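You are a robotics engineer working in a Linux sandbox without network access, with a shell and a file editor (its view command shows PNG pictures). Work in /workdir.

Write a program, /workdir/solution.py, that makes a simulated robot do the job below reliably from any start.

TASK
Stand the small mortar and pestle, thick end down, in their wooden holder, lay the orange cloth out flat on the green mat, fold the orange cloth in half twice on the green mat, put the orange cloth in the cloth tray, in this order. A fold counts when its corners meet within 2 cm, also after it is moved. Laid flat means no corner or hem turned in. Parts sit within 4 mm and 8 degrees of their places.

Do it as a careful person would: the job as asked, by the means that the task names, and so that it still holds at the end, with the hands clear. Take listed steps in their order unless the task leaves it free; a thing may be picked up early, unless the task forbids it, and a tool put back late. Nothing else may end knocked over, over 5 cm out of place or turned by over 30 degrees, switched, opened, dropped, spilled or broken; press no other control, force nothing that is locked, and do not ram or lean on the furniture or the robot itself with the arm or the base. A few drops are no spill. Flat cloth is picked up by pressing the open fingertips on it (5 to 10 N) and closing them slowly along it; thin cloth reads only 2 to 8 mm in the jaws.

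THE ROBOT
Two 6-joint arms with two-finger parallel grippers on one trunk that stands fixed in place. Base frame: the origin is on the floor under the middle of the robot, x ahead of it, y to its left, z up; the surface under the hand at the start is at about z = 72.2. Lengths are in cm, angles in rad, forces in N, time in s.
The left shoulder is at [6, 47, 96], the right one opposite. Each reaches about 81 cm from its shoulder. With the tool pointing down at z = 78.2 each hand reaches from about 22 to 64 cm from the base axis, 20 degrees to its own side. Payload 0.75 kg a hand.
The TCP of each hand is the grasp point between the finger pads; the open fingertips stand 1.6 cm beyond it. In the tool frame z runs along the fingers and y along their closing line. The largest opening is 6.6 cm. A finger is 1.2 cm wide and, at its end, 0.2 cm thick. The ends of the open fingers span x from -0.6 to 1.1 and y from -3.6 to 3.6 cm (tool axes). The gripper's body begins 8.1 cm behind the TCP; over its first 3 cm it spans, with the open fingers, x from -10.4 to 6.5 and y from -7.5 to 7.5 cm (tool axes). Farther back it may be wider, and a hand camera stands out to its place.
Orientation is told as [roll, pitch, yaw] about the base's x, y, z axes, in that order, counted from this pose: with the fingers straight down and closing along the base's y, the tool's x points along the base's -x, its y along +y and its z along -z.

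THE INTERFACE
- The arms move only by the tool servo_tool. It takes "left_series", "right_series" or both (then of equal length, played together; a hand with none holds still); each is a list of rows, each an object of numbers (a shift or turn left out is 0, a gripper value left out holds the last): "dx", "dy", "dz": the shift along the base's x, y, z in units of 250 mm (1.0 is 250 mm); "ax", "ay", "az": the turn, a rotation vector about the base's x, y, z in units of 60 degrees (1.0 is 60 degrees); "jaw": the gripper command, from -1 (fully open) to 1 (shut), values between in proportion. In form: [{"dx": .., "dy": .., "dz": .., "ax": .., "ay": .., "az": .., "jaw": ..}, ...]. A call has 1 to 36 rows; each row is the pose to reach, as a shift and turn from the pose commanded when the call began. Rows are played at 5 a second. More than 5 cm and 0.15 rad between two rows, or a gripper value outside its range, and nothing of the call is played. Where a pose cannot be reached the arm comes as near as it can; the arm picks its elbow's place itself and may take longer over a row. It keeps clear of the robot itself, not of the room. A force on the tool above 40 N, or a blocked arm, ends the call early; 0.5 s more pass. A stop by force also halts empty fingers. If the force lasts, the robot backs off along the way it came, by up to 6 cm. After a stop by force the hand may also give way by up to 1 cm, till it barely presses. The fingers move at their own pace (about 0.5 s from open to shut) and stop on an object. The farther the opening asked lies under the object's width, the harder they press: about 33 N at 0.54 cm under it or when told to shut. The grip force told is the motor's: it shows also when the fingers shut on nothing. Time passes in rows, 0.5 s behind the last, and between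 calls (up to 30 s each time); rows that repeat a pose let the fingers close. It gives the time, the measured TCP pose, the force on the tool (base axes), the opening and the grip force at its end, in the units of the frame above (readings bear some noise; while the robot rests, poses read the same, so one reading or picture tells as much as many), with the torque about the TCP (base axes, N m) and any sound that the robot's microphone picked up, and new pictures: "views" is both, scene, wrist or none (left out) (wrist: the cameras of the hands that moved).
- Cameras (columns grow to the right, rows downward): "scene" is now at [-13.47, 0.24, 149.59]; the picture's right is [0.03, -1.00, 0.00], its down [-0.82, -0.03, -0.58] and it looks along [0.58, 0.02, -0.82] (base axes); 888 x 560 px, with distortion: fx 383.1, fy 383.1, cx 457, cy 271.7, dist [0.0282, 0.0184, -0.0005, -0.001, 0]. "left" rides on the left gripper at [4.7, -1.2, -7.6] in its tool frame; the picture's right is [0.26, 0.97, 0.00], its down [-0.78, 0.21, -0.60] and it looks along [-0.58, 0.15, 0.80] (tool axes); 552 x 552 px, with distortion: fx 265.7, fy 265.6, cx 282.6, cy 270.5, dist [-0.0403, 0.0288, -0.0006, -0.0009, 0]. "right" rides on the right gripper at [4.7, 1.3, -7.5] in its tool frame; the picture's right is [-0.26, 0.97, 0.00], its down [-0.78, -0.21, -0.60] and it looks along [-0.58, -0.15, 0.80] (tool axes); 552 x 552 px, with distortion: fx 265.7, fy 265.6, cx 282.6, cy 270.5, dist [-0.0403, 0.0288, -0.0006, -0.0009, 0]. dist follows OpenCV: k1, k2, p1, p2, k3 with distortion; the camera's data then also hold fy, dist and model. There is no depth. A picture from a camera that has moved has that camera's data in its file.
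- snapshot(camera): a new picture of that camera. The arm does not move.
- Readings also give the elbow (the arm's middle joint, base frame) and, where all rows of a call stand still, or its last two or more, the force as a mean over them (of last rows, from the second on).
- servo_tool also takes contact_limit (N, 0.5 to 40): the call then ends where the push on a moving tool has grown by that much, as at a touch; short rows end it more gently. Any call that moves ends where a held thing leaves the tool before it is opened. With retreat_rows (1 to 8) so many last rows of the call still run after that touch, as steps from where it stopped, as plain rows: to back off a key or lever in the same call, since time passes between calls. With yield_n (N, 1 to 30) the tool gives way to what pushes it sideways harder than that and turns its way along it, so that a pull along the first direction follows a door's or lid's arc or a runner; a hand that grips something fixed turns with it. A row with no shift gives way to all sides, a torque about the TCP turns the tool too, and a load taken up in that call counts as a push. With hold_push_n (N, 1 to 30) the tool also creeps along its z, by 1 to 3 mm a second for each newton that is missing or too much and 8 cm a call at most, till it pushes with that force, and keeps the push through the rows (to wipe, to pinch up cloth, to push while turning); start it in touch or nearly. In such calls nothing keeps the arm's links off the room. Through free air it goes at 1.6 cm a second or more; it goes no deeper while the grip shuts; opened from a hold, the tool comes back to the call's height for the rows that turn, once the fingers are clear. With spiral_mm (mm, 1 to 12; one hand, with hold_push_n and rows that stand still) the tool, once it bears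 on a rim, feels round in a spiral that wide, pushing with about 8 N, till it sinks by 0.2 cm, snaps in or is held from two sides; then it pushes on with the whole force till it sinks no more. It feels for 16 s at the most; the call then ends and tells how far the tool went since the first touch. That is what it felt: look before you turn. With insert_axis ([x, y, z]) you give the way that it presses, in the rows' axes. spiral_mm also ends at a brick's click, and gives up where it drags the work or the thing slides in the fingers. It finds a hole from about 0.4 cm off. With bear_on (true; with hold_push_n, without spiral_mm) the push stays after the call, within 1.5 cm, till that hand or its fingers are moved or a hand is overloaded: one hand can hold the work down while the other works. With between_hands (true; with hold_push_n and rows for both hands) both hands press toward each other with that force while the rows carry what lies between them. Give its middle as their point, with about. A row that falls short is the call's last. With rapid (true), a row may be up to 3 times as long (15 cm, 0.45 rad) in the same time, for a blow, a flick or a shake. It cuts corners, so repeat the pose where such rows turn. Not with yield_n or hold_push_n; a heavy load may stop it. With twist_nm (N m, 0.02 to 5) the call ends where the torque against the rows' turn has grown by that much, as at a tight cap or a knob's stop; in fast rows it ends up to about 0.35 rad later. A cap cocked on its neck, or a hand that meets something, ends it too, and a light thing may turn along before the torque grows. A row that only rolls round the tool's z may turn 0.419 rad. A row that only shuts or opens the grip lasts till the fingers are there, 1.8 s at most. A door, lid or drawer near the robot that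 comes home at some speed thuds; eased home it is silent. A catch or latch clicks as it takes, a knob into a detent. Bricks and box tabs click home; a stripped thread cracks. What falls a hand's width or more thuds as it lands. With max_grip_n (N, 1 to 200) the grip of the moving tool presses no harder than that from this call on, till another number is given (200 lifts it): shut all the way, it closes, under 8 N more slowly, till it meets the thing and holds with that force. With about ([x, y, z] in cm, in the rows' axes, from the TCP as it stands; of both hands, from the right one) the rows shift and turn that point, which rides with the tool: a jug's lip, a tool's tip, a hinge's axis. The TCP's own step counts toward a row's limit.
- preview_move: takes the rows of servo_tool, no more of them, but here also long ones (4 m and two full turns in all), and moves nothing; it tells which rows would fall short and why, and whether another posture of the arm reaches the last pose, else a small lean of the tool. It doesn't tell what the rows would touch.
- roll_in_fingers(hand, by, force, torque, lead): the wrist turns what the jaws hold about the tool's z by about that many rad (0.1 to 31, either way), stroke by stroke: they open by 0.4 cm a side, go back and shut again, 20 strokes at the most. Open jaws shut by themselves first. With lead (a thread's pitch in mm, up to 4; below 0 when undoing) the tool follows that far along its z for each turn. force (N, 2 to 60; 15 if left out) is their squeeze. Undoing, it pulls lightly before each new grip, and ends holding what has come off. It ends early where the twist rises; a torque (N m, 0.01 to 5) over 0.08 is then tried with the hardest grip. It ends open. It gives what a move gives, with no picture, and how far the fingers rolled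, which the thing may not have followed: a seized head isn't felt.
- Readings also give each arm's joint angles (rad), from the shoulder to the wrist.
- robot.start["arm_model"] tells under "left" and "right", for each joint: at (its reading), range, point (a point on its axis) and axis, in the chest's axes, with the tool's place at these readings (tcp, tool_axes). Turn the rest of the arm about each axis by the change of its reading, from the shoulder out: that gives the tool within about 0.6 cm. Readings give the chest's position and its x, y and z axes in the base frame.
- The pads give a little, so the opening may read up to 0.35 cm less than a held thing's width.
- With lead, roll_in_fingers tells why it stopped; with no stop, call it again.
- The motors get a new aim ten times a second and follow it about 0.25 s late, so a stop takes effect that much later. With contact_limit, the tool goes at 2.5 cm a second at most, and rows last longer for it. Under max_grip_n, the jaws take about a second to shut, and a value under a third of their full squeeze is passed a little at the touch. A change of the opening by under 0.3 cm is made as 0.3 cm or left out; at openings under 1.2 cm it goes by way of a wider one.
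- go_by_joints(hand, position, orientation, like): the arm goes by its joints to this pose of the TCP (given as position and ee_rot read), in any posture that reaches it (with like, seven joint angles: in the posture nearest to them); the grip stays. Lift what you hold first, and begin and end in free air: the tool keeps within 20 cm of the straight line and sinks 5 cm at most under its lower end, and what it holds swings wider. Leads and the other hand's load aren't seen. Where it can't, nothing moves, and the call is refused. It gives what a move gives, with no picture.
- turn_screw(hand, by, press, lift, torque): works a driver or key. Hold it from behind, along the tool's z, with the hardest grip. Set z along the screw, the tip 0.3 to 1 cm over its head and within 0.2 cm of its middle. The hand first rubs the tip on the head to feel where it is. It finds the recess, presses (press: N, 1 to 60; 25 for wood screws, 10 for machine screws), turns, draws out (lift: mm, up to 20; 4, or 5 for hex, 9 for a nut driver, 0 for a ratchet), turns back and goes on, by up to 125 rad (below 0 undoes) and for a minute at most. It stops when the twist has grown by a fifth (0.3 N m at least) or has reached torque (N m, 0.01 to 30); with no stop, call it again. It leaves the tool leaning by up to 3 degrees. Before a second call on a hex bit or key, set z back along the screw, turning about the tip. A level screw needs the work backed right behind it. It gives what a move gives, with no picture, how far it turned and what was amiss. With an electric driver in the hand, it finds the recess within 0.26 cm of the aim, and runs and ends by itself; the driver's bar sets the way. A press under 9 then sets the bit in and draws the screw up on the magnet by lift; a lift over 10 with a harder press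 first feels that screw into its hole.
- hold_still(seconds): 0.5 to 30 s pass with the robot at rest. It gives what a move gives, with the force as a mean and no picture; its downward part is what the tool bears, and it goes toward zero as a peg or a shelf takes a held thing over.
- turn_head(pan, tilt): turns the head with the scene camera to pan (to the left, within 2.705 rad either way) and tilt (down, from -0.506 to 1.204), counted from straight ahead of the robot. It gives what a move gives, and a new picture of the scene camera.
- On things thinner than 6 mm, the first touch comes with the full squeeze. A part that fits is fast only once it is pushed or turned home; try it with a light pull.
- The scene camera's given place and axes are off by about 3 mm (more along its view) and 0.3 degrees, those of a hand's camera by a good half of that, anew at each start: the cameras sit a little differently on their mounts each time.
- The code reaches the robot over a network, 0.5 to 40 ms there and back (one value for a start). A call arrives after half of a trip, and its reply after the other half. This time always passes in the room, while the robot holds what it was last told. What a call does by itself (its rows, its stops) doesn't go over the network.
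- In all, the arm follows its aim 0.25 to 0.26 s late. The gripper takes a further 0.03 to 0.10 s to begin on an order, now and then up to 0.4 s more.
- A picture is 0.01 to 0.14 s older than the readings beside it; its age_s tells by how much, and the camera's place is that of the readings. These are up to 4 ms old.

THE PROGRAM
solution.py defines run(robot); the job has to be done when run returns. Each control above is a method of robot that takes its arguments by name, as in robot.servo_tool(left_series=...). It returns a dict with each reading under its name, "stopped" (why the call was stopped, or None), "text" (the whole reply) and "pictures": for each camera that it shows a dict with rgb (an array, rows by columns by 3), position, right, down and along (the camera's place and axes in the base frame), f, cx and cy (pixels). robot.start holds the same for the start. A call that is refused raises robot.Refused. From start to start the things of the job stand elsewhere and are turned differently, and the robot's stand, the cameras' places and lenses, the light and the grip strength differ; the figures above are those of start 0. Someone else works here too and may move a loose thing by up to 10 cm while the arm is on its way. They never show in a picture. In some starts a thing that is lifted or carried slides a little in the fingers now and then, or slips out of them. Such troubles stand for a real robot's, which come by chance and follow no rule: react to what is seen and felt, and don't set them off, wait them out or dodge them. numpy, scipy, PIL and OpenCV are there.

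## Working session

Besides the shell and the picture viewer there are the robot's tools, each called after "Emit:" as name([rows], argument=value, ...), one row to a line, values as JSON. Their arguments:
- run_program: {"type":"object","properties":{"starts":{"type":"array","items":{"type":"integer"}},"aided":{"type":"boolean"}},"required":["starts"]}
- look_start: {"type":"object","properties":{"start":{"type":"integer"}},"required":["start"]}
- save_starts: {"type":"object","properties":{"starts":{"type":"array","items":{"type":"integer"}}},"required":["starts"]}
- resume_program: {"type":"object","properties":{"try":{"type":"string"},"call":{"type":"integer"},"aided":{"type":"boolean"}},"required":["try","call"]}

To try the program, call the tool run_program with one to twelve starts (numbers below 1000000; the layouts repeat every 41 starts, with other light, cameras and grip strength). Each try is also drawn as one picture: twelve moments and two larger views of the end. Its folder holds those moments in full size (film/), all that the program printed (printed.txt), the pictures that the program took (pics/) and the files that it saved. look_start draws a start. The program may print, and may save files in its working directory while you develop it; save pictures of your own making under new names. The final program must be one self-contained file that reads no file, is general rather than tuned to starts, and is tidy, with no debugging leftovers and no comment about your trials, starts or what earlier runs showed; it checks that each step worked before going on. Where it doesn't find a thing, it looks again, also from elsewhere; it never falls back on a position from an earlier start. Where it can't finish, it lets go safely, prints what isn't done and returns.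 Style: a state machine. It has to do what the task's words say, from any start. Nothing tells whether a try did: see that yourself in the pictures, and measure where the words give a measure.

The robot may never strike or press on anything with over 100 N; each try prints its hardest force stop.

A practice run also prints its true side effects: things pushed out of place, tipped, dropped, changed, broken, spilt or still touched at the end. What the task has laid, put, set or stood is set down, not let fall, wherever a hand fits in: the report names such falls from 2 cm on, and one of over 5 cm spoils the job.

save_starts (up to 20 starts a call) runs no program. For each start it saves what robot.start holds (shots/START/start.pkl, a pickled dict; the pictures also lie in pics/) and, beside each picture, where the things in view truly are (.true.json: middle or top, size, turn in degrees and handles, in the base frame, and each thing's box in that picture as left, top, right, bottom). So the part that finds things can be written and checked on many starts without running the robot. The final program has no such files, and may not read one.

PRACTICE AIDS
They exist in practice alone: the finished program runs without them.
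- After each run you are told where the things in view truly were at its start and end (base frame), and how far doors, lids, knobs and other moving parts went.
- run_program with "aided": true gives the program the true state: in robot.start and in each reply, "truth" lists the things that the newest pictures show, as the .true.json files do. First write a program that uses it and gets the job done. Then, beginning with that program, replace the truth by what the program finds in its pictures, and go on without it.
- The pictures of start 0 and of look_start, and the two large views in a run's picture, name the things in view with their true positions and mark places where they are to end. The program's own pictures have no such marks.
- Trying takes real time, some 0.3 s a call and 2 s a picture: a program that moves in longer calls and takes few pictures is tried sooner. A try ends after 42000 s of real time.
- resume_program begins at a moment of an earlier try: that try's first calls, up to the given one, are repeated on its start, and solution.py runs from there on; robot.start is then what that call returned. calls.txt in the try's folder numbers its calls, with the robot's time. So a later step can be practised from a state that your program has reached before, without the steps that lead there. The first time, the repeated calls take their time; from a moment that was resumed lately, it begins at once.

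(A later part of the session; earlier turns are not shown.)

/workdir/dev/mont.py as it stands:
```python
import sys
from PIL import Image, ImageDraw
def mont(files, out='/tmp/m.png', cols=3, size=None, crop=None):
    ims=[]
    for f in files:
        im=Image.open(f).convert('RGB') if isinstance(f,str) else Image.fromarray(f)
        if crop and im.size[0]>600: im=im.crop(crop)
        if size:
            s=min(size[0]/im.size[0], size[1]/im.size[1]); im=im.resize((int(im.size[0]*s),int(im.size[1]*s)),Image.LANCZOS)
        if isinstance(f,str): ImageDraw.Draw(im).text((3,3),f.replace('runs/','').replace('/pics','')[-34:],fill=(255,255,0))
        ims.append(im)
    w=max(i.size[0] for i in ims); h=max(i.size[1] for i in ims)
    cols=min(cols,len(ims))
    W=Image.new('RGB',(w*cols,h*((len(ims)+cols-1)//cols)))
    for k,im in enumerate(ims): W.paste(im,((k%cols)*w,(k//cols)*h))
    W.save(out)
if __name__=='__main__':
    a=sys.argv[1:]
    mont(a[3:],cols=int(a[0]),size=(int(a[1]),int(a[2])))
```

Emit:
run_program(starts=[0,4,15,17], aided=true)

```text
start 0: the program ran to its end; ended at 124 s after 62 calls; force stops 0; side effects: none; picture: runs/003_start0/film.png
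truly, at the start (base frame, cm): small cream mortar middle [32.1, 36.3, 73.7], turned 0.0 degrees; small cream pestle middle [24.6, 53.8, 75.5], turned 50.0 degrees; orange cloth middle [47.8, 42.5, 74.2], its own corners [[53.9, 39.0, 72.4], [45.2, 35.8, 72.1], [47.1, 39.7, 79.6], [51.4, 54.2, 72.1]], 23% lying open; green mat top [41.5, 8.0, 72.2], turned -90.0 degrees; cloth tray top [45.0, -24.5, 72.4], turned -90.0 degrees; wooden mortar holder middle [28.0, -23.5, 73.7], turned -90.0 degrees; cloth tray middle [45.0, -24.5, 73.2], turned -90.0 degrees
truly, at the end (base frame, cm): small cream mortar middle [32.1, 36.3, 73.7], turned 0.0 degrees; small cream pestle middle [24.6, 53.8, 75.5], turned 50.0 degrees; orange cloth middle [47.8, 42.5, 74.2], its own corners [[53.9, 39.0, 72.4], [45.2, 35.8, 72.1], [47.1, 39.7, 79.6], [51.4, 54.2, 72.1]], 23% lying open; green mat top [41.5, 8.0, 72.2], turned -90.0 degrees; cloth tray top [45.0, -24.5, 72.4], turned -90.0 degrees; wooden mortar holder middle [28.0, -23.5, 73.7], turned -90.0 degrees; cloth tray middle [45.0, -24.5, 73.2], turned -90.0 degrees
1.1  103.51] err [ 0.21 -0.05  0.05] rot [ 0.001 -0.007 -0.001] F [4.5, -4.5, 2.5] w 6.61
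[47] park t=91.6 real=1.9 stop=None | left cmd [ 30.  42. 100.] err [-0.24  0.04 -0.19] rot [-0.003 -0.003 -0.005] F [-5.5, 0.7, -4.5] w 6.61
[48] holder t=93.6 real=1.8 stop=None | right cmd [ 28.  -23.5  86.2] err [-0.58 -0.06  0.73] rot [ 0.005  0.003 -0.002] F [-5.2, -5.5, 0.8] w 6.61
[49] holder t=96.1 real=2.1 stop=None | right cmd [ 31.  -32.5  81.2] err [0.04 0.25 0.99] rot [ 0.012  0.02  -0.004] F [2.3, 2.0, 3.8] w 6.61
[50] holder t=100.4 real=3.2 stop=None | right cmd [ 31.  -14.5  81.2] err [-0.23 -0.32  0.56] rot [-0.014 -0.015  0.003] F [-5.3, -7.8, 1.1] w 6.61
[51] holder t=102.9 real=2.2 stop=None | right cmd [ 28.  -19.5  77.2] err [-0.16 -0.07  0.27] rot [ 0.002  0.003 -0.002] F [6.0, 6.8, -4.9] w 6.61
[52] holder t=104.3 real=1.4 stop=None | right cmd [ 28.  -28.   79.2] err [-0.15  0.02  0.44] rot [ 0.003  0.002 -0.   ] F [5.4, 5.8, -4.5] w 6.61
[53] holder t=107.4 real=2.6 stop=None | right cmd [ 30.  -39.5  80.2] err [-0.36  0.2   0.85] rot [0.011 0.031 0.005] F [-6.5, 0.0, 1.4] w 6.61
[54]  t=110.3 real=2.0 stop=None | right cmd [ 30. -42. 100.] err [-0.24  0.11  0.2 ] rot [ 0.019  0.014 -0.002] F [-1.0, 0.6, -5.2] w 6.61
[55] small cream mortar t=112.0 real=1.6 stop=None | left cmd [32.1 36.3 90. ] err [-0.07  0.16  0.22] rot [-0.005  0.001  0.005] F [0.1, 0.7, 3.9] w 6.61
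[56] small cream mortar t=113.1 real=1.2 stop=None | left cmd [32.1 36.3 83. ] err [0.09 0.1  0.27] rot [-0.006 -0.002 -0.   ] F [1.7, -0.6, 4.0] w 6.61
[57] small cream mortar t=115.2 real=1.9 stop=None | left cmd [34.1 44.3 83. ] err [-0.38 -0.14  0.05] rot [-0.012  0.016  0.005] F [-3.5, 0.4, -0.7] w 6.61
[58] small cream mortar t=116.8 real=1.7 stop=None | left cmd [36.1 46.3 83. ] err [-0.36 -0.13  0.02] rot [-0.014  0.016 -0.006] F [-8.0, -2.5, 1.7] w 6.61
[59] small cream pestle t=119.3 real=2.2 stop=None | left cmd [24.6 53.8 90. ] err [ 0.22 -0.02  0.13] rot [-0.017 -0.005 -0.006] F [5.6, 1.4, -0.8] w 6.61
[60] small cream pestle t=120.4 real=1.4 stop=None | left cmd [24.6 53.8 83. ] err [ 0.04 -0.06  0.5 ] rot [-0.012 -0.009 -0.002] F [0.4, 1.3, 4.8] w 6.61
[61] small cream pestle t=122.5 real=1.9 stop=None | left cmd [26.6 61.8 83. ] err [-0.31 -0.34  0.07] rot [-0.019  0.012  0.001] F [-5.2, -3.8, 0.1] w 6.61
[62] small cream pestle t=124.1 real=1.5 stop=None | left cmd [28.6 63.8 83. ] err [-0.22 -0.35  0.01] rot [-0.017  0.011 -0.004] F [-4.2, -5.8, 0.8] w 6.61

start 4: the program ran to its end; ended at 123 s after 62 calls; force stops 0; side effects: none; picture: runs/003_start4/film.png
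truly, at the start (base frame, cm): small cream mortar middle [26.1, 21.5, 73.7], turned -74.0 degrees; small cream pestle middle [25.9, 34.0, 75.5], turned -40.0 degrees; orange cloth middle [39.8, 30.0, 74.7], its own corners [[46.4, 27.0, 72.1], [39.9, 20.6, 72.2], [38.6, 25.5, 78.8], [38.2, 43.9, 72.1]], 18% lying open; green mat top [36.5, -7.0, 72.2], turned -90.0 degrees; cloth tray top [40.0, -39.5, 72.4], turned -90.0 degrees; cloth tray middle [40.0, -39.5, 73.2], turned -90.0 degrees; leaflet middle [71.1, -4.0, 85.3], turned 90.0 degrees; wooden mortar holder middle [23.0, -38.5, 73.7], turned -90.0 degrees; slotted cover middle [86.0, 26.5, 73.7], turned 180.0 degrees
truly, at the end (base frame, cm): small cream mortar middle [26.1, 21.5, 73.7], turned -74.0 degrees; small cream pestle middle [25.9, 34.0, 75.5], turned -40.0 degrees; orange cloth middle [39.8, 30.0, 74.7], its own corners [[46.4, 27.0, 72.1], [39.9, 20.6, 72.2], [38.6, 25.5, 78.8], [38.2, 43.9, 72.1]], 18% lying open; green mat top [36.5, -7.0, 72.2], turned -90.0 degrees; cloth tray top [40.0, -39.5, 72.4], turned -90.0 degrees; wooden mortar holder middle [23.0, -38.5, 73.7], turned -90.0 degrees; cloth tray middle [40.0, -39.5, 73.2], turned -90.0 degrees
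None | left cmd [27.37  0.68 94.55] err [0.18 0.38 0.05] rot [-0.    -0.012 -0.001] F [-5.9, 12.8, -2.4] w 6.6
[47] park t=90.4 real=2.7 stop=None | left cmd [ 30.  42. 100.] err [ 0.27 -0.15  0.5 ] rot [-0.012 -0.005 -0.002] F [7.5, -0.9, 1.1] w 6.6
[48] holder t=92.0 real=1.6 stop=None | right cmd [ 23.  -38.5  86.2] err [-0.08  0.08  0.92] rot [ 0.012 -0.011  0.003] F [1.2, -0.3, 4.1] w 6.6
[49] holder t=94.5 real=2.2 stop=None | right cmd [ 26.  -47.5  81.2] err [-0.38  0.19  0.8 ] rot [ 0.017  0.018 -0.001] F [-4.3, 0.6, 3.4] w 6.6
[50] holder t=98.8 real=3.2 stop=None | right cmd [ 26.  -29.5  81.2] err [-0.19 -0.18  0.72] rot [-0.016 -0.011  0.001] F [-4.1, -5.3, -0.4] w 6.6
[51] holder t=101.3 real=2.3 stop=None | right cmd [ 23.  -34.5  77.2] err [0.17 0.15 0.9 ] rot [ 0.008 -0.012 -0.002] F [1.3, 0.8, 4.6] w 6.6
[52] holder t=102.7 real=1.4 stop=None | right cmd [ 23.  -43.   79.2] err [0.08 0.22 0.63] rot [ 0.01  -0.005  0.002] F [5.2, 1.8, -5.1] w 6.6
[53] holder t=105.8 real=2.6 stop=None | right cmd [ 25.  -54.5  80.2] err [-0.24  0.37  0.79] rot [0.021 0.018 0.002] F [-4.8, 4.3, 1.4] w 6.6
[54]  t=108.7 real=2.3 stop=None | right cmd [ 30. -42. 100.] err [-0.19  0.06  0.4 ] rot [ 0.016 -0.009  0.002] F [-4.5, -1.6, -3.8] w 6.6
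[55] small cream mortar t=110.6 real=1.7 stop=None | left cmd [26.1 21.5 90. ] err [-0.21  0.52  0.32] rot [-0.002  0.001  0.006] F [-4.2, 7.5, 0.5] w 6.6
[56] small cream mortar t=111.8 real=1.3 stop=None | left cmd [26.1 21.5 83. ] err [0.17 0.07 0.81] rot [-0.014 -0.01   0.005] F [1.5, -1.0, 4.1] w 6.6
[57] small cream mortar t=113.9 real=2.0 stop=None | left cmd [28.1 29.5 83. ] err [-0.06 -0.04  0.28] rot [-0.004  0.023 -0.002] F [7.2, -5.5, -2.6] w 6.6
[58] small cream mortar t=115.4 real=1.6 stop=None | left cmd [30.1 31.5 83. ] err [ 0.17 -0.05  0.82] rot [-0.012  0.009  0.   ] F [-0.5, -0.7, 2.0] w 6.6
[59] small cream pestle t=117.9 real=2.1 stop=None | left cmd [25.9 34.  90. ] err [-0.27  0.31  0.06] rot [-0.003  0.017 -0.002] F [0.3, 0.0, -7.7] w 6.6
[60] small cream pestle t=119.0 real=1.3 stop=None | left cmd [25.9 34.  83. ] err [0.18 0.   0.91] rot [-0.014 -0.005 -0.   ] F [2.3, -0.5, 4.6] w 6.6
[61] small cream pestle t=121.2 real=1.8 stop=None | left cmd [27.9 42.  83. ] err [ 0.04 -0.05  0.55] rot [-0.018  0.022 -0.004] F [4.3, -1.0, -3.2] w 6.6
[62] small cream pestle t=122.7 real=1.5 stop=None | left cmd [29.9 44.  83. ] err [-0.33 -0.1   0.59] rot [-0.012  0.025 -0.008] F [-6.3, -1.1, 0.9] w 6.6

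start 15: the program ran to its end; ended at 124 s after 62 calls; force stops 0; side effects: none; picture: runs/003_start15/film.png
truly, at the start (base frame, cm): small cream mortar middle [32.1, 30.8, 73.7], turned -106.0 degrees; small cream pestle middle [32.1, 43.8, 75.5], turned -51.0 degrees; orange cloth middle [45.2, 36.4, 74.3], its own corners [[51.0, 33.8, 72.1], [41.7, 29.6, 72.1], [41.5, 34.0, 79.6], [49.8, 49.9, 72.1]], 22% lying open; green mat top [41.5, 3.0, 72.2], turned -90.0 degrees; cloth tray top [45.0, -29.5, 72.4], turned -90.0 degrees; wooden mortar holder middle [28.0, -28.5, 73.7], turned -90.0 degrees
truly, at the end (base frame, cm): small cream mortar middle [32.1, 30.8, 73.7], turned -106.0 degrees; small cream pestle middle [32.1, 43.8, 75.5], turned -51.0 degrees; orange cloth middle [45.2, 36.4, 74.3], its own corners [[51.0, 33.8, 72.1], [41.7, 29.6, 72.1], [41.5, 34.0, 79.6], [49.8, 49.9, 72.1]], 22% lying open; green mat top [41.5, 3.0, 72.2], turned -90.0 degrees; cloth tray top [45.0, -29.5, 72.4], turned -90.0 degrees; wooden mortar holder middle [28.0, -28.5, 73.7], turned -90.0 degrees; cloth tray middle [45.0, -29.5, 73.2], turned -90.0 degrees
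left cmd [34.37 13.89 95.5 ] err [-0.24  0.27 -0.14] rot [ 0.001  0.001 -0.005] F [-6.4, 7.8, -2.8] w 6.6
[47] park t=91.7 real=2.1 stop=None | left cmd [ 30.  42. 100.] err [ 0.31 -0.1   0.16] rot [ 0.003 -0.003 -0.005] F [6.6, -1.8, 1.5] w 6.6
[48] holder t=93.5 real=1.7 stop=None | right cmd [ 28.  -28.5  86.2] err [-0.35 -0.23  0.58] rot [ 0.019 -0.003 -0.002] F [0.6, -0.7, 3.9] w 6.6
[49] holder t=96.0 real=2.3 stop=None | right cmd [ 31.  -37.5  81.2] err [-0.15 -0.08  0.9 ] rot [ 0.016  0.016 -0.001] F [1.0, 1.2, 3.9] w 6.6
[50] holder t=100.4 real=3.3 stop=None | right cmd [ 31.  -19.5  81.2] err [-0.3  -0.58  0.66] rot [-0.011 -0.014  0.003] F [-4.9, -5.2, 0.3] w 6.6
[51] holder t=102.9 real=2.3 stop=None | right cmd [ 28.  -24.5  77.2] err [-0.49 -0.42  0.34] rot [-0.002  0.005 -0.003] F [4.6, 5.1, -4.9] w 6.6
[52] holder t=104.3 real=1.4 stop=None | right cmd [ 28.  -33.   79.2] err [-0.35 -0.29  0.55] rot [ 0.007  0.003 -0.004] F [6.2, 4.5, -5.3] w 6.6
[53] holder t=107.5 real=2.8 stop=None | right cmd [ 30.  -44.5  80.2] err [-0.42 -0.05  0.78] rot [0.011 0.031 0.004] F [-4.9, 1.5, 1.7] w 6.6
[54]  t=110.4 real=2.0 stop=None | right cmd [ 30. -42. 100.] err [-0.17  0.01  0.31] rot [ 0.019  0.007 -0.   ] F [-2.7, -1.6, -4.0] w 6.6
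[55] small cream mortar t=112.1 real=1.6 stop=None | left cmd [32.1 30.8 90. ] err [-0.4   0.5   0.24] rot [0.001 0.004 0.003] F [-4.0, 2.8, 0.5] w 6.6
[56] small cream mortar t=113.3 real=1.2 stop=None | left cmd [32.1 30.8 83. ] err [-0.02  0.09  0.66] rot [-0.006 -0.009 -0.   ] F [1.8, -0.5, 5.0] w 6.6
[57] small cream mortar t=115.4 real=2.1 stop=None | left cmd [34.1 38.8 83. ] err [-0.15  0.08 -0.13] rot [-0.005  0.023 -0.006] F [6.1, -1.9, -4.9] w 6.6
[58] small cream mortar t=117.0 real=1.6 stop=None | left cmd [36.1 40.8 83. ] err [-0.34  0.01  0.05] rot [-0.01   0.019 -0.003] F [-6.2, -0.7, 2.2] w 6.6
[59] small cream pestle t=119.5 real=2.1 stop=None | left cmd [32.1 43.8 90. ] err [-0.33  0.16 -0.22] rot [-0.007  0.008  0.001] F [1.2, 0.4, -6.0] w 6.6
[60] small cream pestle t=120.7 real=1.4 stop=None | left cmd [32.1 43.8 83. ] err [0.25 0.1  0.2 ] rot [-0.007 -0.01   0.003] F [0.5, 0.3, 3.1] w 6.6
[61] small cream pestle t=122.8 real=1.8 stop=None | left cmd [34.1 51.8 83. ] err [-0.3  -0.2   0.08] rot [-0.015  0.016  0.001] F [-6.0, -0.9, 1.0] w 6.6
[62] small cream pestle t=124.4 real=1.5 stop=None | left cmd [36.1 53.8 83. ] err [-0.2  -0.09  0.07] rot [-0.018  0.015  0.002] F [-5.7, -2.0, 0.4] w 6.6

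start 17: the program ran to its end; ended at 125 s after 62 calls; force stops 0; side effects: none; picture: runs/003_start17/film.png
truly, at the start (base frame, cm): small cream mortar middle [29.1, 37.8, 73.7], turned -100.0 degrees; small cream pestle middle [25.2, 54.1, 75.5], turned -85.0 degrees; orange cloth middle [40.6, 41.1, 74.1], its own corners [[46.8, 39.7, 73.5], [39.7, 32.9, 72.1], [35.5, 37.2, 75.1], [46.0, 52.9, 72.1]], 20% lying open; green mat top [41.5, 8.0, 72.2], turned -90.0 degrees; cloth tray top [45.0, -24.5, 72.4], turned -90.0 degrees; wooden mortar holder middle [28.0, -23.5, 73.7], turned -90.0 degrees; cloth tray middle [45.0, -24.5, 73.2], turned -90.0 degrees
truly, at the end (base frame, cm): small cream mortar middle [29.1, 37.8, 73.7], turned -100.0 degrees; small cream pestle middle [25.2, 54.1, 75.5], turned -85.0 degrees; orange cloth middle [40.6, 41.1, 74.1], its own corners [[46.8, 39.7, 73.5], [39.7, 32.9, 72.1], [35.5, 37.2, 75.1], [46.0, 52.9, 72.1]], 20% lying open; green mat top [41.5, 8.0, 72.2], turned -90.0 degrees; cloth tray top [45.0, -24.5, 72.4], turned -90.0 degrees; wooden mortar holder middle [28.0, -23.5, 73.7], turned -90.0 degrees; cloth tray middle [45.0, -24.5, 73.2], turned -90.0 degrees
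e | left cmd [ 25.09  31.1  103.51] err [ 0.07 -0.15 -0.03] rot [-0.005 -0.005  0.002] F [4.7, -5.1, 2.4] w 6.6
[47] park t=92.1 real=1.8 stop=None | left cmd [ 30.  42. 100.] err [-0.24 -0.1  -0.06] rot [-0.004 -0.003 -0.002] F [-5.0, 1.4, -5.1] w 6.6
[48] holder t=94.0 real=1.8 stop=None | right cmd [ 28.  -23.5  86.2] err [-0.41 -0.17  0.66] rot [0.012 0.002 0.002] F [-4.5, -5.4, 1.2] w 6.6
[49] holder t=96.6 real=2.1 stop=None | right cmd [ 31.  -32.5  81.2] err [0.03 0.16 1.06] rot [ 0.015  0.019 -0.003] F [0.7, 0.5, 3.9] w 6.6
[50] holder t=100.9 real=3.3 stop=None | right cmd [ 31.  -14.5  81.2] err [-0.05 -0.39  0.59] rot [-0.012 -0.014 -0.001] F [-5.3, -7.3, 1.9] w 6.6
[51] holder t=103.4 real=2.2 stop=None | right cmd [ 28.  -19.5  77.2] err [-0.33 -0.16  0.21] rot [0.    0.004 0.   ] F [5.6, 6.6, -5.3] w 6.6
[52] holder t=104.8 real=1.4 stop=None | right cmd [ 28.  -28.   79.2] err [-0.37  0.01  0.42] rot [ 0.007  0.003 -0.004] F [5.6, 5.2, -5.2] w 6.6
[53] holder t=107.9 real=2.5 stop=None | right cmd [ 30.  -39.5  80.2] err [-0.37  0.24  0.72] rot [0.006 0.029 0.013] F [-5.1, -0.1, 1.6] w 6.6
[54]  t=110.8 real=2.0 stop=None | right cmd [ 30. -42. 100.] err [-0.15  0.05  0.15] rot [0.019 0.016 0.001] F [2.4, 0.1, -4.5] w 6.6
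[55] small cream mortar t=112.6 real=1.6 stop=None | left cmd [29.1 37.8 90. ] err [-0.27  0.06  0.26] rot [-0.006 -0.001  0.007] F [0.1, -0.6, 3.8] w 6.6
[56] small cream mortar t=113.7 real=1.2 stop=None | left cmd [29.1 37.8 83. ] err [-0.12  0.06  0.44] rot [-0.006  0.     0.002] F [0.2, -1.0, 4.2] w 6.6
[57] small cream mortar t=115.8 real=2.0 stop=None | left cmd [31.1 45.8 83. ] err [-0.38 -0.09  0.1 ] rot [-0.012  0.017  0.004] F [-6.1, 0.5, 0.0] w 6.6
[58] small cream mortar t=117.4 real=1.6 stop=None | left cmd [33.1 47.8 83. ] err [-0.36 -0.09 -0.01] rot [-0.011  0.016 -0.004] F [-6.2, -2.5, 0.8] w 6.6
[59] small cream pestle t=119.9 real=2.1 stop=None | left cmd [25.2 54.1 90. ] err [ 0.11 -0.07  0.1 ] rot [-0.019 -0.    -0.   ] F [6.2, 3.1, -1.0] w 6.6
[60] small cream pestle t=121.0 real=1.3 stop=None | left cmd [25.2 54.1 83. ] err [-0.01 -0.16  0.25] rot [-0.011 -0.003  0.001] F [1.2, 0.1, 4.4] w 6.6
[61] small cream pestle t=123.2 real=1.8 stop=None | left cmd [27.2 62.1 83. ] err [-0.29 -0.29  0.02] rot [-0.019  0.015  0.004] F [-4.5, -3.1, 1.9] w 6.6
[62] small cream pestle t=124.7 real=1.5 stop=None | left cmd [29.2 64.1 83. ] err [-0.24 -0.31  0.04] rot [-0.014  0.013 -0.002] F [-4.5, -5.1, 1.9] w 6.6
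```

```bash
cd /workdir; ls runs; python3 - <<'EOF'
import re,glob
for f in sorted(glob.glob('runs/*/printed.txt')):
    print(f,sum(float(x) for x in re.findall(r'real=([\d.]+)',open(f).read())))
EOF
```

```text
002_start0
003_start0
003_start15
003_start17
003_start4
runs/002_start0/printed.txt 76.89999999999999
runs/003_start0/printed.txt 115.0
runs/003_start15/printed.txt 112.9
runs/003_start17/printed.txt 113.6
runs/003_start4/printed.txt 113.7
```

```bash
cd /workdir && cat > dev/geo.py <<'EOF'
import numpy as np, cv2, pickle
from scipy.spatial.transform import Rotation as Rot
from scipy.optimize import least_squares
np.set_printoptions(precision=3, suppress=True, linewidth=170)
DOWN = np.diag([-1.0, 1.0, -1.0])
def rv(v): return cv2.Rodrigues(np.asarray(v,float))[0]
def logR(R): return Rot.from_matrix(R).as_rotvec()
class Cam:
    def __init__(s, pic):
        s.rgb=pic['rgb']; s.p=np.array(pic['position'],float)
        s.R=Rot.from_matrix(np.column_stack([pic['right'],pic['down'],pic['along']])).as_matrix()
        s.K=np.array([[pic['f'],0,pic['cx']],[0,pic['fy'],pic['cy']],[0,0,1.]]); s.D=np.array(pic['dist'],float)
    def rays(s,uv):
        n=cv2.undistortPoints(np.asarray(uv,float).reshape(-1,1,2),s.K,s.D).reshape(-1,2)
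        return np.c_[n,np.ones(len(n))]
    def proj(s,P):
        c=(np.asarray(P,float).reshape(-1,3)-s.p)@s.R
        return cv2.projectPoints(c,np.zeros(3),np.zeros(3),s.K,s.D)[0].reshape(-1,2)
    def plane(s,uv,z):
        d=s.rays(uv)@s.R.T
        return s.p+d*((z-s.p[2])/d[:,2])[:,None]
def green(rgb):
    f=cv2.GaussianBlur(rgb,(0,0),1.0).astype(np.float32)+4
    r,g,b=f[...,0],f[...,1],f[...,2]
    m=((g>1.22*r)&(g>0.93*b)&(g>35)).astype(np.uint8)
    return m
def ridge(rgb):
    m=green(rgb)
    m=cv2.morphologyEx(m,cv2.MORPH_OPEN,np.ones((2,2),np.uint8))
    m=cv2.morphologyEx(m,cv2.MORPH_CLOSE,cv2.getStructuringElement(cv2.MORPH_ELLIPSE,(13,13)))
    m=cv2.morphologyEx(m,cv2.MORPH_OPEN,np.ones((11,11),np.uint8))
    I=cv2.GaussianBlur(rgb.astype(np.float32).mean(2),(0,0),1.2)
    gy,gx=np.gradient(I); gxy,gxx=np.gradient(gx); gyy=np.gradient(gy,axis=0)
    lam=(gxx+gyy)/2-np.sqrt(((gxx-gyy)/2)**2+gxy**2)
    v,u=np.nonzero((m>0)&(lam<-2.0))
    a=0.5*np.arctan2(2*gxy[v,u],(gxx-gyy)[v,u])+np.pi/2
    n=np.c_[np.cos(a),np.sin(a)]
    t=-(gx[v,u]*n[:,0]+gy[v,u]*n[:,1])/lam[v,u]
    k=np.abs(t)<0.5
    return np.c_[u,v][k]+n[k]*t[k,None], n[k]
def fk(model,q,chest):
    R=np.eye(3); t=np.zeros(3); ax=[];pt=[]
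    for i in range(7):
        a=np.array(model['axis'][i]); c=np.array(model['point'][i])
        ax.append(R@a); pt.append(R@c+t+chest)
        if not a.any(): continue
        r=rv(a/np.linalg.norm(a)*(q[i]-model['at'][i]))
        t=t+R@(c-r@c); R=R@r
    return R@np.array(model['tcp'])+t+chest, R@np.array(model['tool_axes']).T, np.array(ax), np.array(pt)
def toolpose(rep,h):
    return np.array(rep[h+"_position"]), Rot.from_euler("xyz", rep[h+"_ee_rot"]).as_matrix() @ DOWN
def rect(m,inset):
    a,b=20-inset,21-inset
    return np.array([[m[0]+sx*a,m[1]+sy*b,72.2] for sx,sy in((-1,-1),(1,-1),(1,1),(-1,1))])
def line_res(rays,p,R,C):
    N=np.cross(C-p,np.roll(C,-1,0)-p)@R
    N/=np.linalg.norm(N[:,:2],axis=1)[:,None]
    return rays@N.T*265.7
EOF
cat > dev/a1.py <<'EOF'
from geo import *
from mont import mont
import sys
out={}
vis=[]
for s in (0,4,15,17):
    L=pickle.load(open(f'../runs/003_start{s}/log.pkl','rb'))
    m=[t for t in L[0][2]['truth'] if t['name']=='green mat'][0]['top']
    for tag,cmd,rep in L:
        if not tag.startswith('cal'): continue
        h=tag[4:]; c=Cam(rep['pictures'][h]); uv,n=ridge(c.rgb); rays=c.rays(uv)
        C=rect(m,1.0); x=np.zeros(6)
        for sc in (15,6,2,0.7):
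            side=np.abs(line_res(rays,c.p+x[:3],rv(x[3:])@c.R,C)).argmin(1)
            f=lambda x: np.r_[line_res(rays,c.p+x[:3],rv(x[3:])@c.R,C)[np.arange(len(rays)),side], x[:3]*0.1*sc, x[3:]*sc]
            x=least_squares(f,x,loss='cauchy',f_scale=sc).x
        r=f(x)[:-6]; ok=np.abs(r)<1
        cnt=np.bincount(side[ok],minlength=4)
        tp,tR=toolpose(rep,h)
        dt=rv(x[3:])@(tp-c.p)+c.p+x[:3]-tp
        p2,R2,_,_=fk(L[0][2]['arm_model'][h],rep[h+'_joint angles'],np.array(rep['chest position']))
        if s==0: print(s,h,cnt,round(ok.mean(),2),r[ok].std().round(2),'dtcp',dt.round(2),'drot',np.degrees(x[3:]).round(1),'fk',(p2-tp).round(2), 'cam',(tR.T@(c.p-tp)).round(2))
        out.setdefault((s,h),[]).append(dict(rays=rays[ok],side=side[ok],q=np.array(rep[h+'_joint angles']),p=c.p,R=c.R,tp=tp,tR=tR,x=x,cnt=cnt,m=m,model=L[0][2]['arm_model'][h],chest=np.array(rep['chest position']),F=rep[h+'_contact_force'],M=rep[h+'_ft_torque']))
        if len(out[(s,h)])==3:
            im=c.rgb.copy()
            for (u,v),o in zip(uv,ok): im[int(round(v)),int(round(u))]=(255,0,0) if o else (255,0,255)
            vis.append(im)
pickle.dump(out,open('/tmp/cal.pkl','wb'))
mont(vis,cols=4,size=(400,400))
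EOF
cd dev && python3 a1.py
```

```text
0 right [145   8   4  80] 0.59 0.19 dtcp [ 12.59   9.96 -24.33] drot [-11.2  71.5  29.7] fk [-0.04 -0.01 -0.03] cam [ 4.76  1.3  -7.57]
0 right [179   1   6 252] 0.76 0.13 dtcp [-13.06   2.58  -0.52] drot [ -6.9 -32.1   1.7] fk [-0.04  0.03  0.  ] cam [ 4.72  1.28 -7.6 ]
0 right [216   6   4  88] 0.57 0.13 dtcp [ 0.51 13.63  8.09] drot [-15.   -4.4   5.7] fk [-0.03  0.01 -0.  ] cam [ 4.72  1.27 -7.6 ]
0 right [235   3   4 185] 0.69 0.1 dtcp [1.52 0.53 6.89] drot [-4.2 -1.4  4.4] fk [-0.01  0.   -0.  ] cam [ 4.71  1.32 -7.59]
0 right [260 157   2 158] 0.8 0.11 dtcp [ 0.24  0.49 -0.72] drot [-1.2 -2.2  3. ] fk [ 0.01 -0.02  0.01] cam [ 4.7   1.29 -7.56]
0 right [190   1 153 326] 0.84 0.12 dtcp [ 0.34  0.36 -0.62] drot [-0.9 -3.   3.7] fk [-0.02  0.02  0.03] cam [ 4.75  1.27 -7.59]
0 right [353  99   0  21] 0.72 0.19 dtcp [ 7.47 -0.42 -1.44] drot [ 3.5 10.4  7. ] fk [-0.02  0.01  0.01] cam [ 4.74  1.3  -7.6 ]
0 right [221 107   2  79] 0.86 0.12 dtcp [ 0.94  0.65 -0.77] drot [-1.2 -1.1  2.8] fk [-0.05  0.01  0.  ] cam [ 4.71  1.32 -7.57]
0 right [210 111  24 160] 0.79 0.13 dtcp [ 0.67  0.52 -0.65] drot [-1.4 -2.   3.1] fk [-0.01 -0.01  0.03] cam [ 4.7   1.28 -7.62]
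0 right [ 15 113   3   1] 0.4 0.24 dtcp [ -4.45 -16.25   1.24] drot [19.2 -6.7 28.3] fk [0.02 0.05 0.04] cam [ 4.71  1.3  -7.59]
0 right [185   4   2  24] 0.52 0.22 dtcp [ 2.9  -2.9   2.01] drot [7.4 2.7 6.5] fk [-0.05 -0.04 -0.05] cam [ 4.71  1.33 -7.59]
0 right [184  42  30 139] 0.73 0.15 dtcp [ 0.2   0.38 -0.77] drot [-1.1 -3.4  3.5] fk [-0.   -0.03  0.03] cam [ 4.74  1.29 -7.61]
0 right [252  22   0 122] 0.61 0.18 dtcp [11.4   1.91 -0.02] drot [-4.9 15.9  6.8] fk [-0.03  0.    0.06] cam [ 4.73  1.31 -7.6 ]
0 right [223  21  57 210] 0.76 0.15 dtcp [ 0.25  0.12 -1.06] drot [-0.6 -3.1  3.4] fk [-0.01 -0.02  0.03] cam [ 4.74  1.3  -7.57]
0 right [210  49   4 160] 0.75 0.17 dtcp [4.4  0.73 1.35] drot [-1.9  4.1  3.9] fk [-0.03 -0.01  0.02] cam [ 4.73  1.31 -7.6 ]
0 right [262  49  12   2] 0.63 0.2 dtcp [-17.45  -3.09  -4.63] drot [  3.  -19.7  10.3] fk [-0.04  0.02  0.  ] cam [ 4.74  1.3  -7.59]
0 right [250  15   7   5] 0.54 0.2 dtcp [  2.84  16.02 -39.7 ] drot [ 2.7 81.1 37.4] fk [-0.03 -0.01  0.02] cam [ 4.73  1.28 -7.6 ]
0 right [261 200  10   0] 0.7 0.12 dtcp [8.96 3.44 5.4 ] drot [-5.6 18.6  0.9] fk [-0.01  0.03  0.  ] cam [ 4.7   1.3  -7.59]
0 right [216  28 136 272] 0.91 0.15 dtcp [ 0.38  0.2  -0.76] drot [-0.6 -3.2  3.2] fk [ 0.02 -0.    0.06] cam [ 4.75  1.29 -7.58]
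0 right [277   5  16 101] 0.7 0.16 dtcp [ 24.88   7.36 -24.74] drot [-10.6  78.5  19. ] fk [-0.05  0.    0.02] cam [ 4.73  1.28 -7.59]
0 right [159  40  18 118] 0.81 0.15 dtcp [ 0.73  0.7  -0.11] drot [-1.6 -0.8  4.6] fk [ 0.    0.01 -0.01] cam [ 4.73  1.3  -7.58]
0 right [256  16   0 132] 0.74 0.16 dtcp [-4.34 15.95 -6.06] drot [-38.6 -12.7   4.9] fk [-0.04  0.05  0.05] cam [ 4.7   1.32 -7.62]
0 left [ 89 120 190  72] 0.73 0.16 dtcp [ 0.37 -0.32 -0.3 ] drot [ 1.  -2.9  0.1] fk [-0.02 -0.    0.05] cam [ 4.67 -1.16 -7.5 ]
0 left [  4  14 212 116] 0.72 0.18 dtcp [ 56.98 -12.17   2.8 ] drot [18.  91.7 13.4] fk [-0.02  0.01 -0.03] cam [ 4.65 -1.11 -7.49]
0 left [ 18  48 285 145] 0.82 0.15 dtcp [-0.06 -0.49 -0.55] drot [ 0.8 -1.7 -1. ] fk [-0.04 -0.03  0.03] cam [ 4.62 -1.14 -7.53]
0 left [ 26 119 271 220] 0.77 0.14 dtcp [ 0.22 -0.04 -0.54] drot [ 2.1 -2.2  0.1] fk [-0.03  0.02 -0.01] cam [ 4.63 -1.15 -7.51]
0 left [  9 157 219  23] 0.64 0.16 dtcp [ 20.9  -25.61 -17.03] drot [69.  31.6 40.2] fk [-0.05 -0.   -0.  ] cam [ 4.66 -1.16 -7.49]
0 left [  5 144 160  10] 0.5 0.17 dtcp [15.78  6.73 -3.82] drot [-9.4 16.4 -5.3] fk [-0.02  0.01  0.01] cam [ 4.63 -1.16 -7.5 ]
0 left [147 102 130 175] 0.8 0.17 dtcp [ 0.33 -0.38 -0.34] drot [ 1.  -2.8  0.9] fk [-0.05  0.02  0.04] cam [ 4.62 -1.17 -7.47]
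0 left [ 62 114 292 171] 0.75 0.2 dtcp [ 0.08 -0.14 -0.52] drot [ 2.3 -0.8 -0.7] fk [-0.07 -0.   -0.06] cam [ 4.65 -1.15 -7.48]
0 left [156  29 218 186] 0.76 0.16 dtcp [ 0.34  0.13 -0.5 ] drot [ 0.4 -2.6 -0.1] fk [-0.02  0.03 -0.02] cam [ 4.65 -1.16 -7.5 ]
0 left [  5   3 188  11] 0.58 0.23 dtcp [ 36.39  -0.72 -13.03] drot [ -6.6  51.1 -22.7] fk [-0.    0.   -0.01] cam [ 4.62 -1.15 -7.52]
0 left [160 122 201 295] 0.89 0.18 dtcp [ 0.46 -0.14 -0.46] drot [ 1.3 -2.9  1.3] fk [-0.03 -0.02  0.02] cam [ 4.64 -1.15 -7.5 ]
0 left [ 31 139 264 129] 0.76 0.15 dtcp [-0.05 -0.01 -0.64] drot [ 2.7 -1.9  0.5] fk [-0.04 -0.02  0.  ] cam [ 4.64 -1.17 -7.52]
0 left [  5   4 196 161] 0.63 0.14 dtcp [ 1.79  9.81 -7.06] drot [-22.1   0.4  -0.4] fk [-0.02  0.01  0.  ] cam [ 4.64 -1.13 -7.5 ]
0 left [ 21   7 170 175] 0.58 0.16 dtcp [-3.7   5.24 -8.18] drot [-12.5 -14.9  -0.2] fk [-0.01 -0.01  0.06] cam [ 4.65 -1.14 -7.49]
0 left [ 15 105 300 120] 0.69 0.15 dtcp [ 0.33 -0.03 -0.47] drot [ 2.4 -1.4 -0.2] fk [-0.03 -0.02 -0.02] cam [ 4.65 -1.2  -7.49]
0 left [  8 184 255   1] 0.6 0.11 dtcp [ 13.64 -16.86  13.46] drot [20.5 31.  11.8] fk [-0.05  0.01 -0.04] cam [ 4.66 -1.14 -7.49]
0 left [204 171 246  31] 0.65 0.12 dtcp [ 0.39 -0.21 -0.23] drot [ 1.4 -2.9 -1. ] fk [-0.01  0.01  0.03] cam [ 4.62 -1.13 -7.48]
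0 left [ 15  18 230 171] 0.9 0.12 dtcp [ 0.36  0.15 -0.81] drot [ 1.  -2.4  0.8] fk [-0.    0.03  0.  ] cam [ 4.66 -1.13 -7.51]
0 left [150  14 149 230] 0.75 0.14 dtcp [ 0.26 -0.79 -0.33] drot [ 1.4 -2.7  0.1] fk [-0.06  0.02  0.03] cam [ 4.63 -1.12 -7.49]
0 left [132 164 184   0] 1.0 0.1 dtcp [ 0.31 -0.56  0.06] drot [ 0.1 -3.1  0.6] fk [-0.03  0.02 -0.03] cam [ 4.66 -1.13 -7.5 ]
0 left [151  57  89  91] 0.71 0.19 dtcp [ 0.25 -0.35 -0.26] drot [ 0.6 -2.3 -0. ] fk [ 0.01 -0.01  0.01] cam [ 4.64 -1.14 -7.49]
0 left [119   4 190  71] 0.83 0.2 dtcp [-0.11 -9.79  9.51] drot [16.7 -3.1  0.5] fk [-0.07 -0.03 -0.02] cam [ 4.66 -1.15 -7.49]
```

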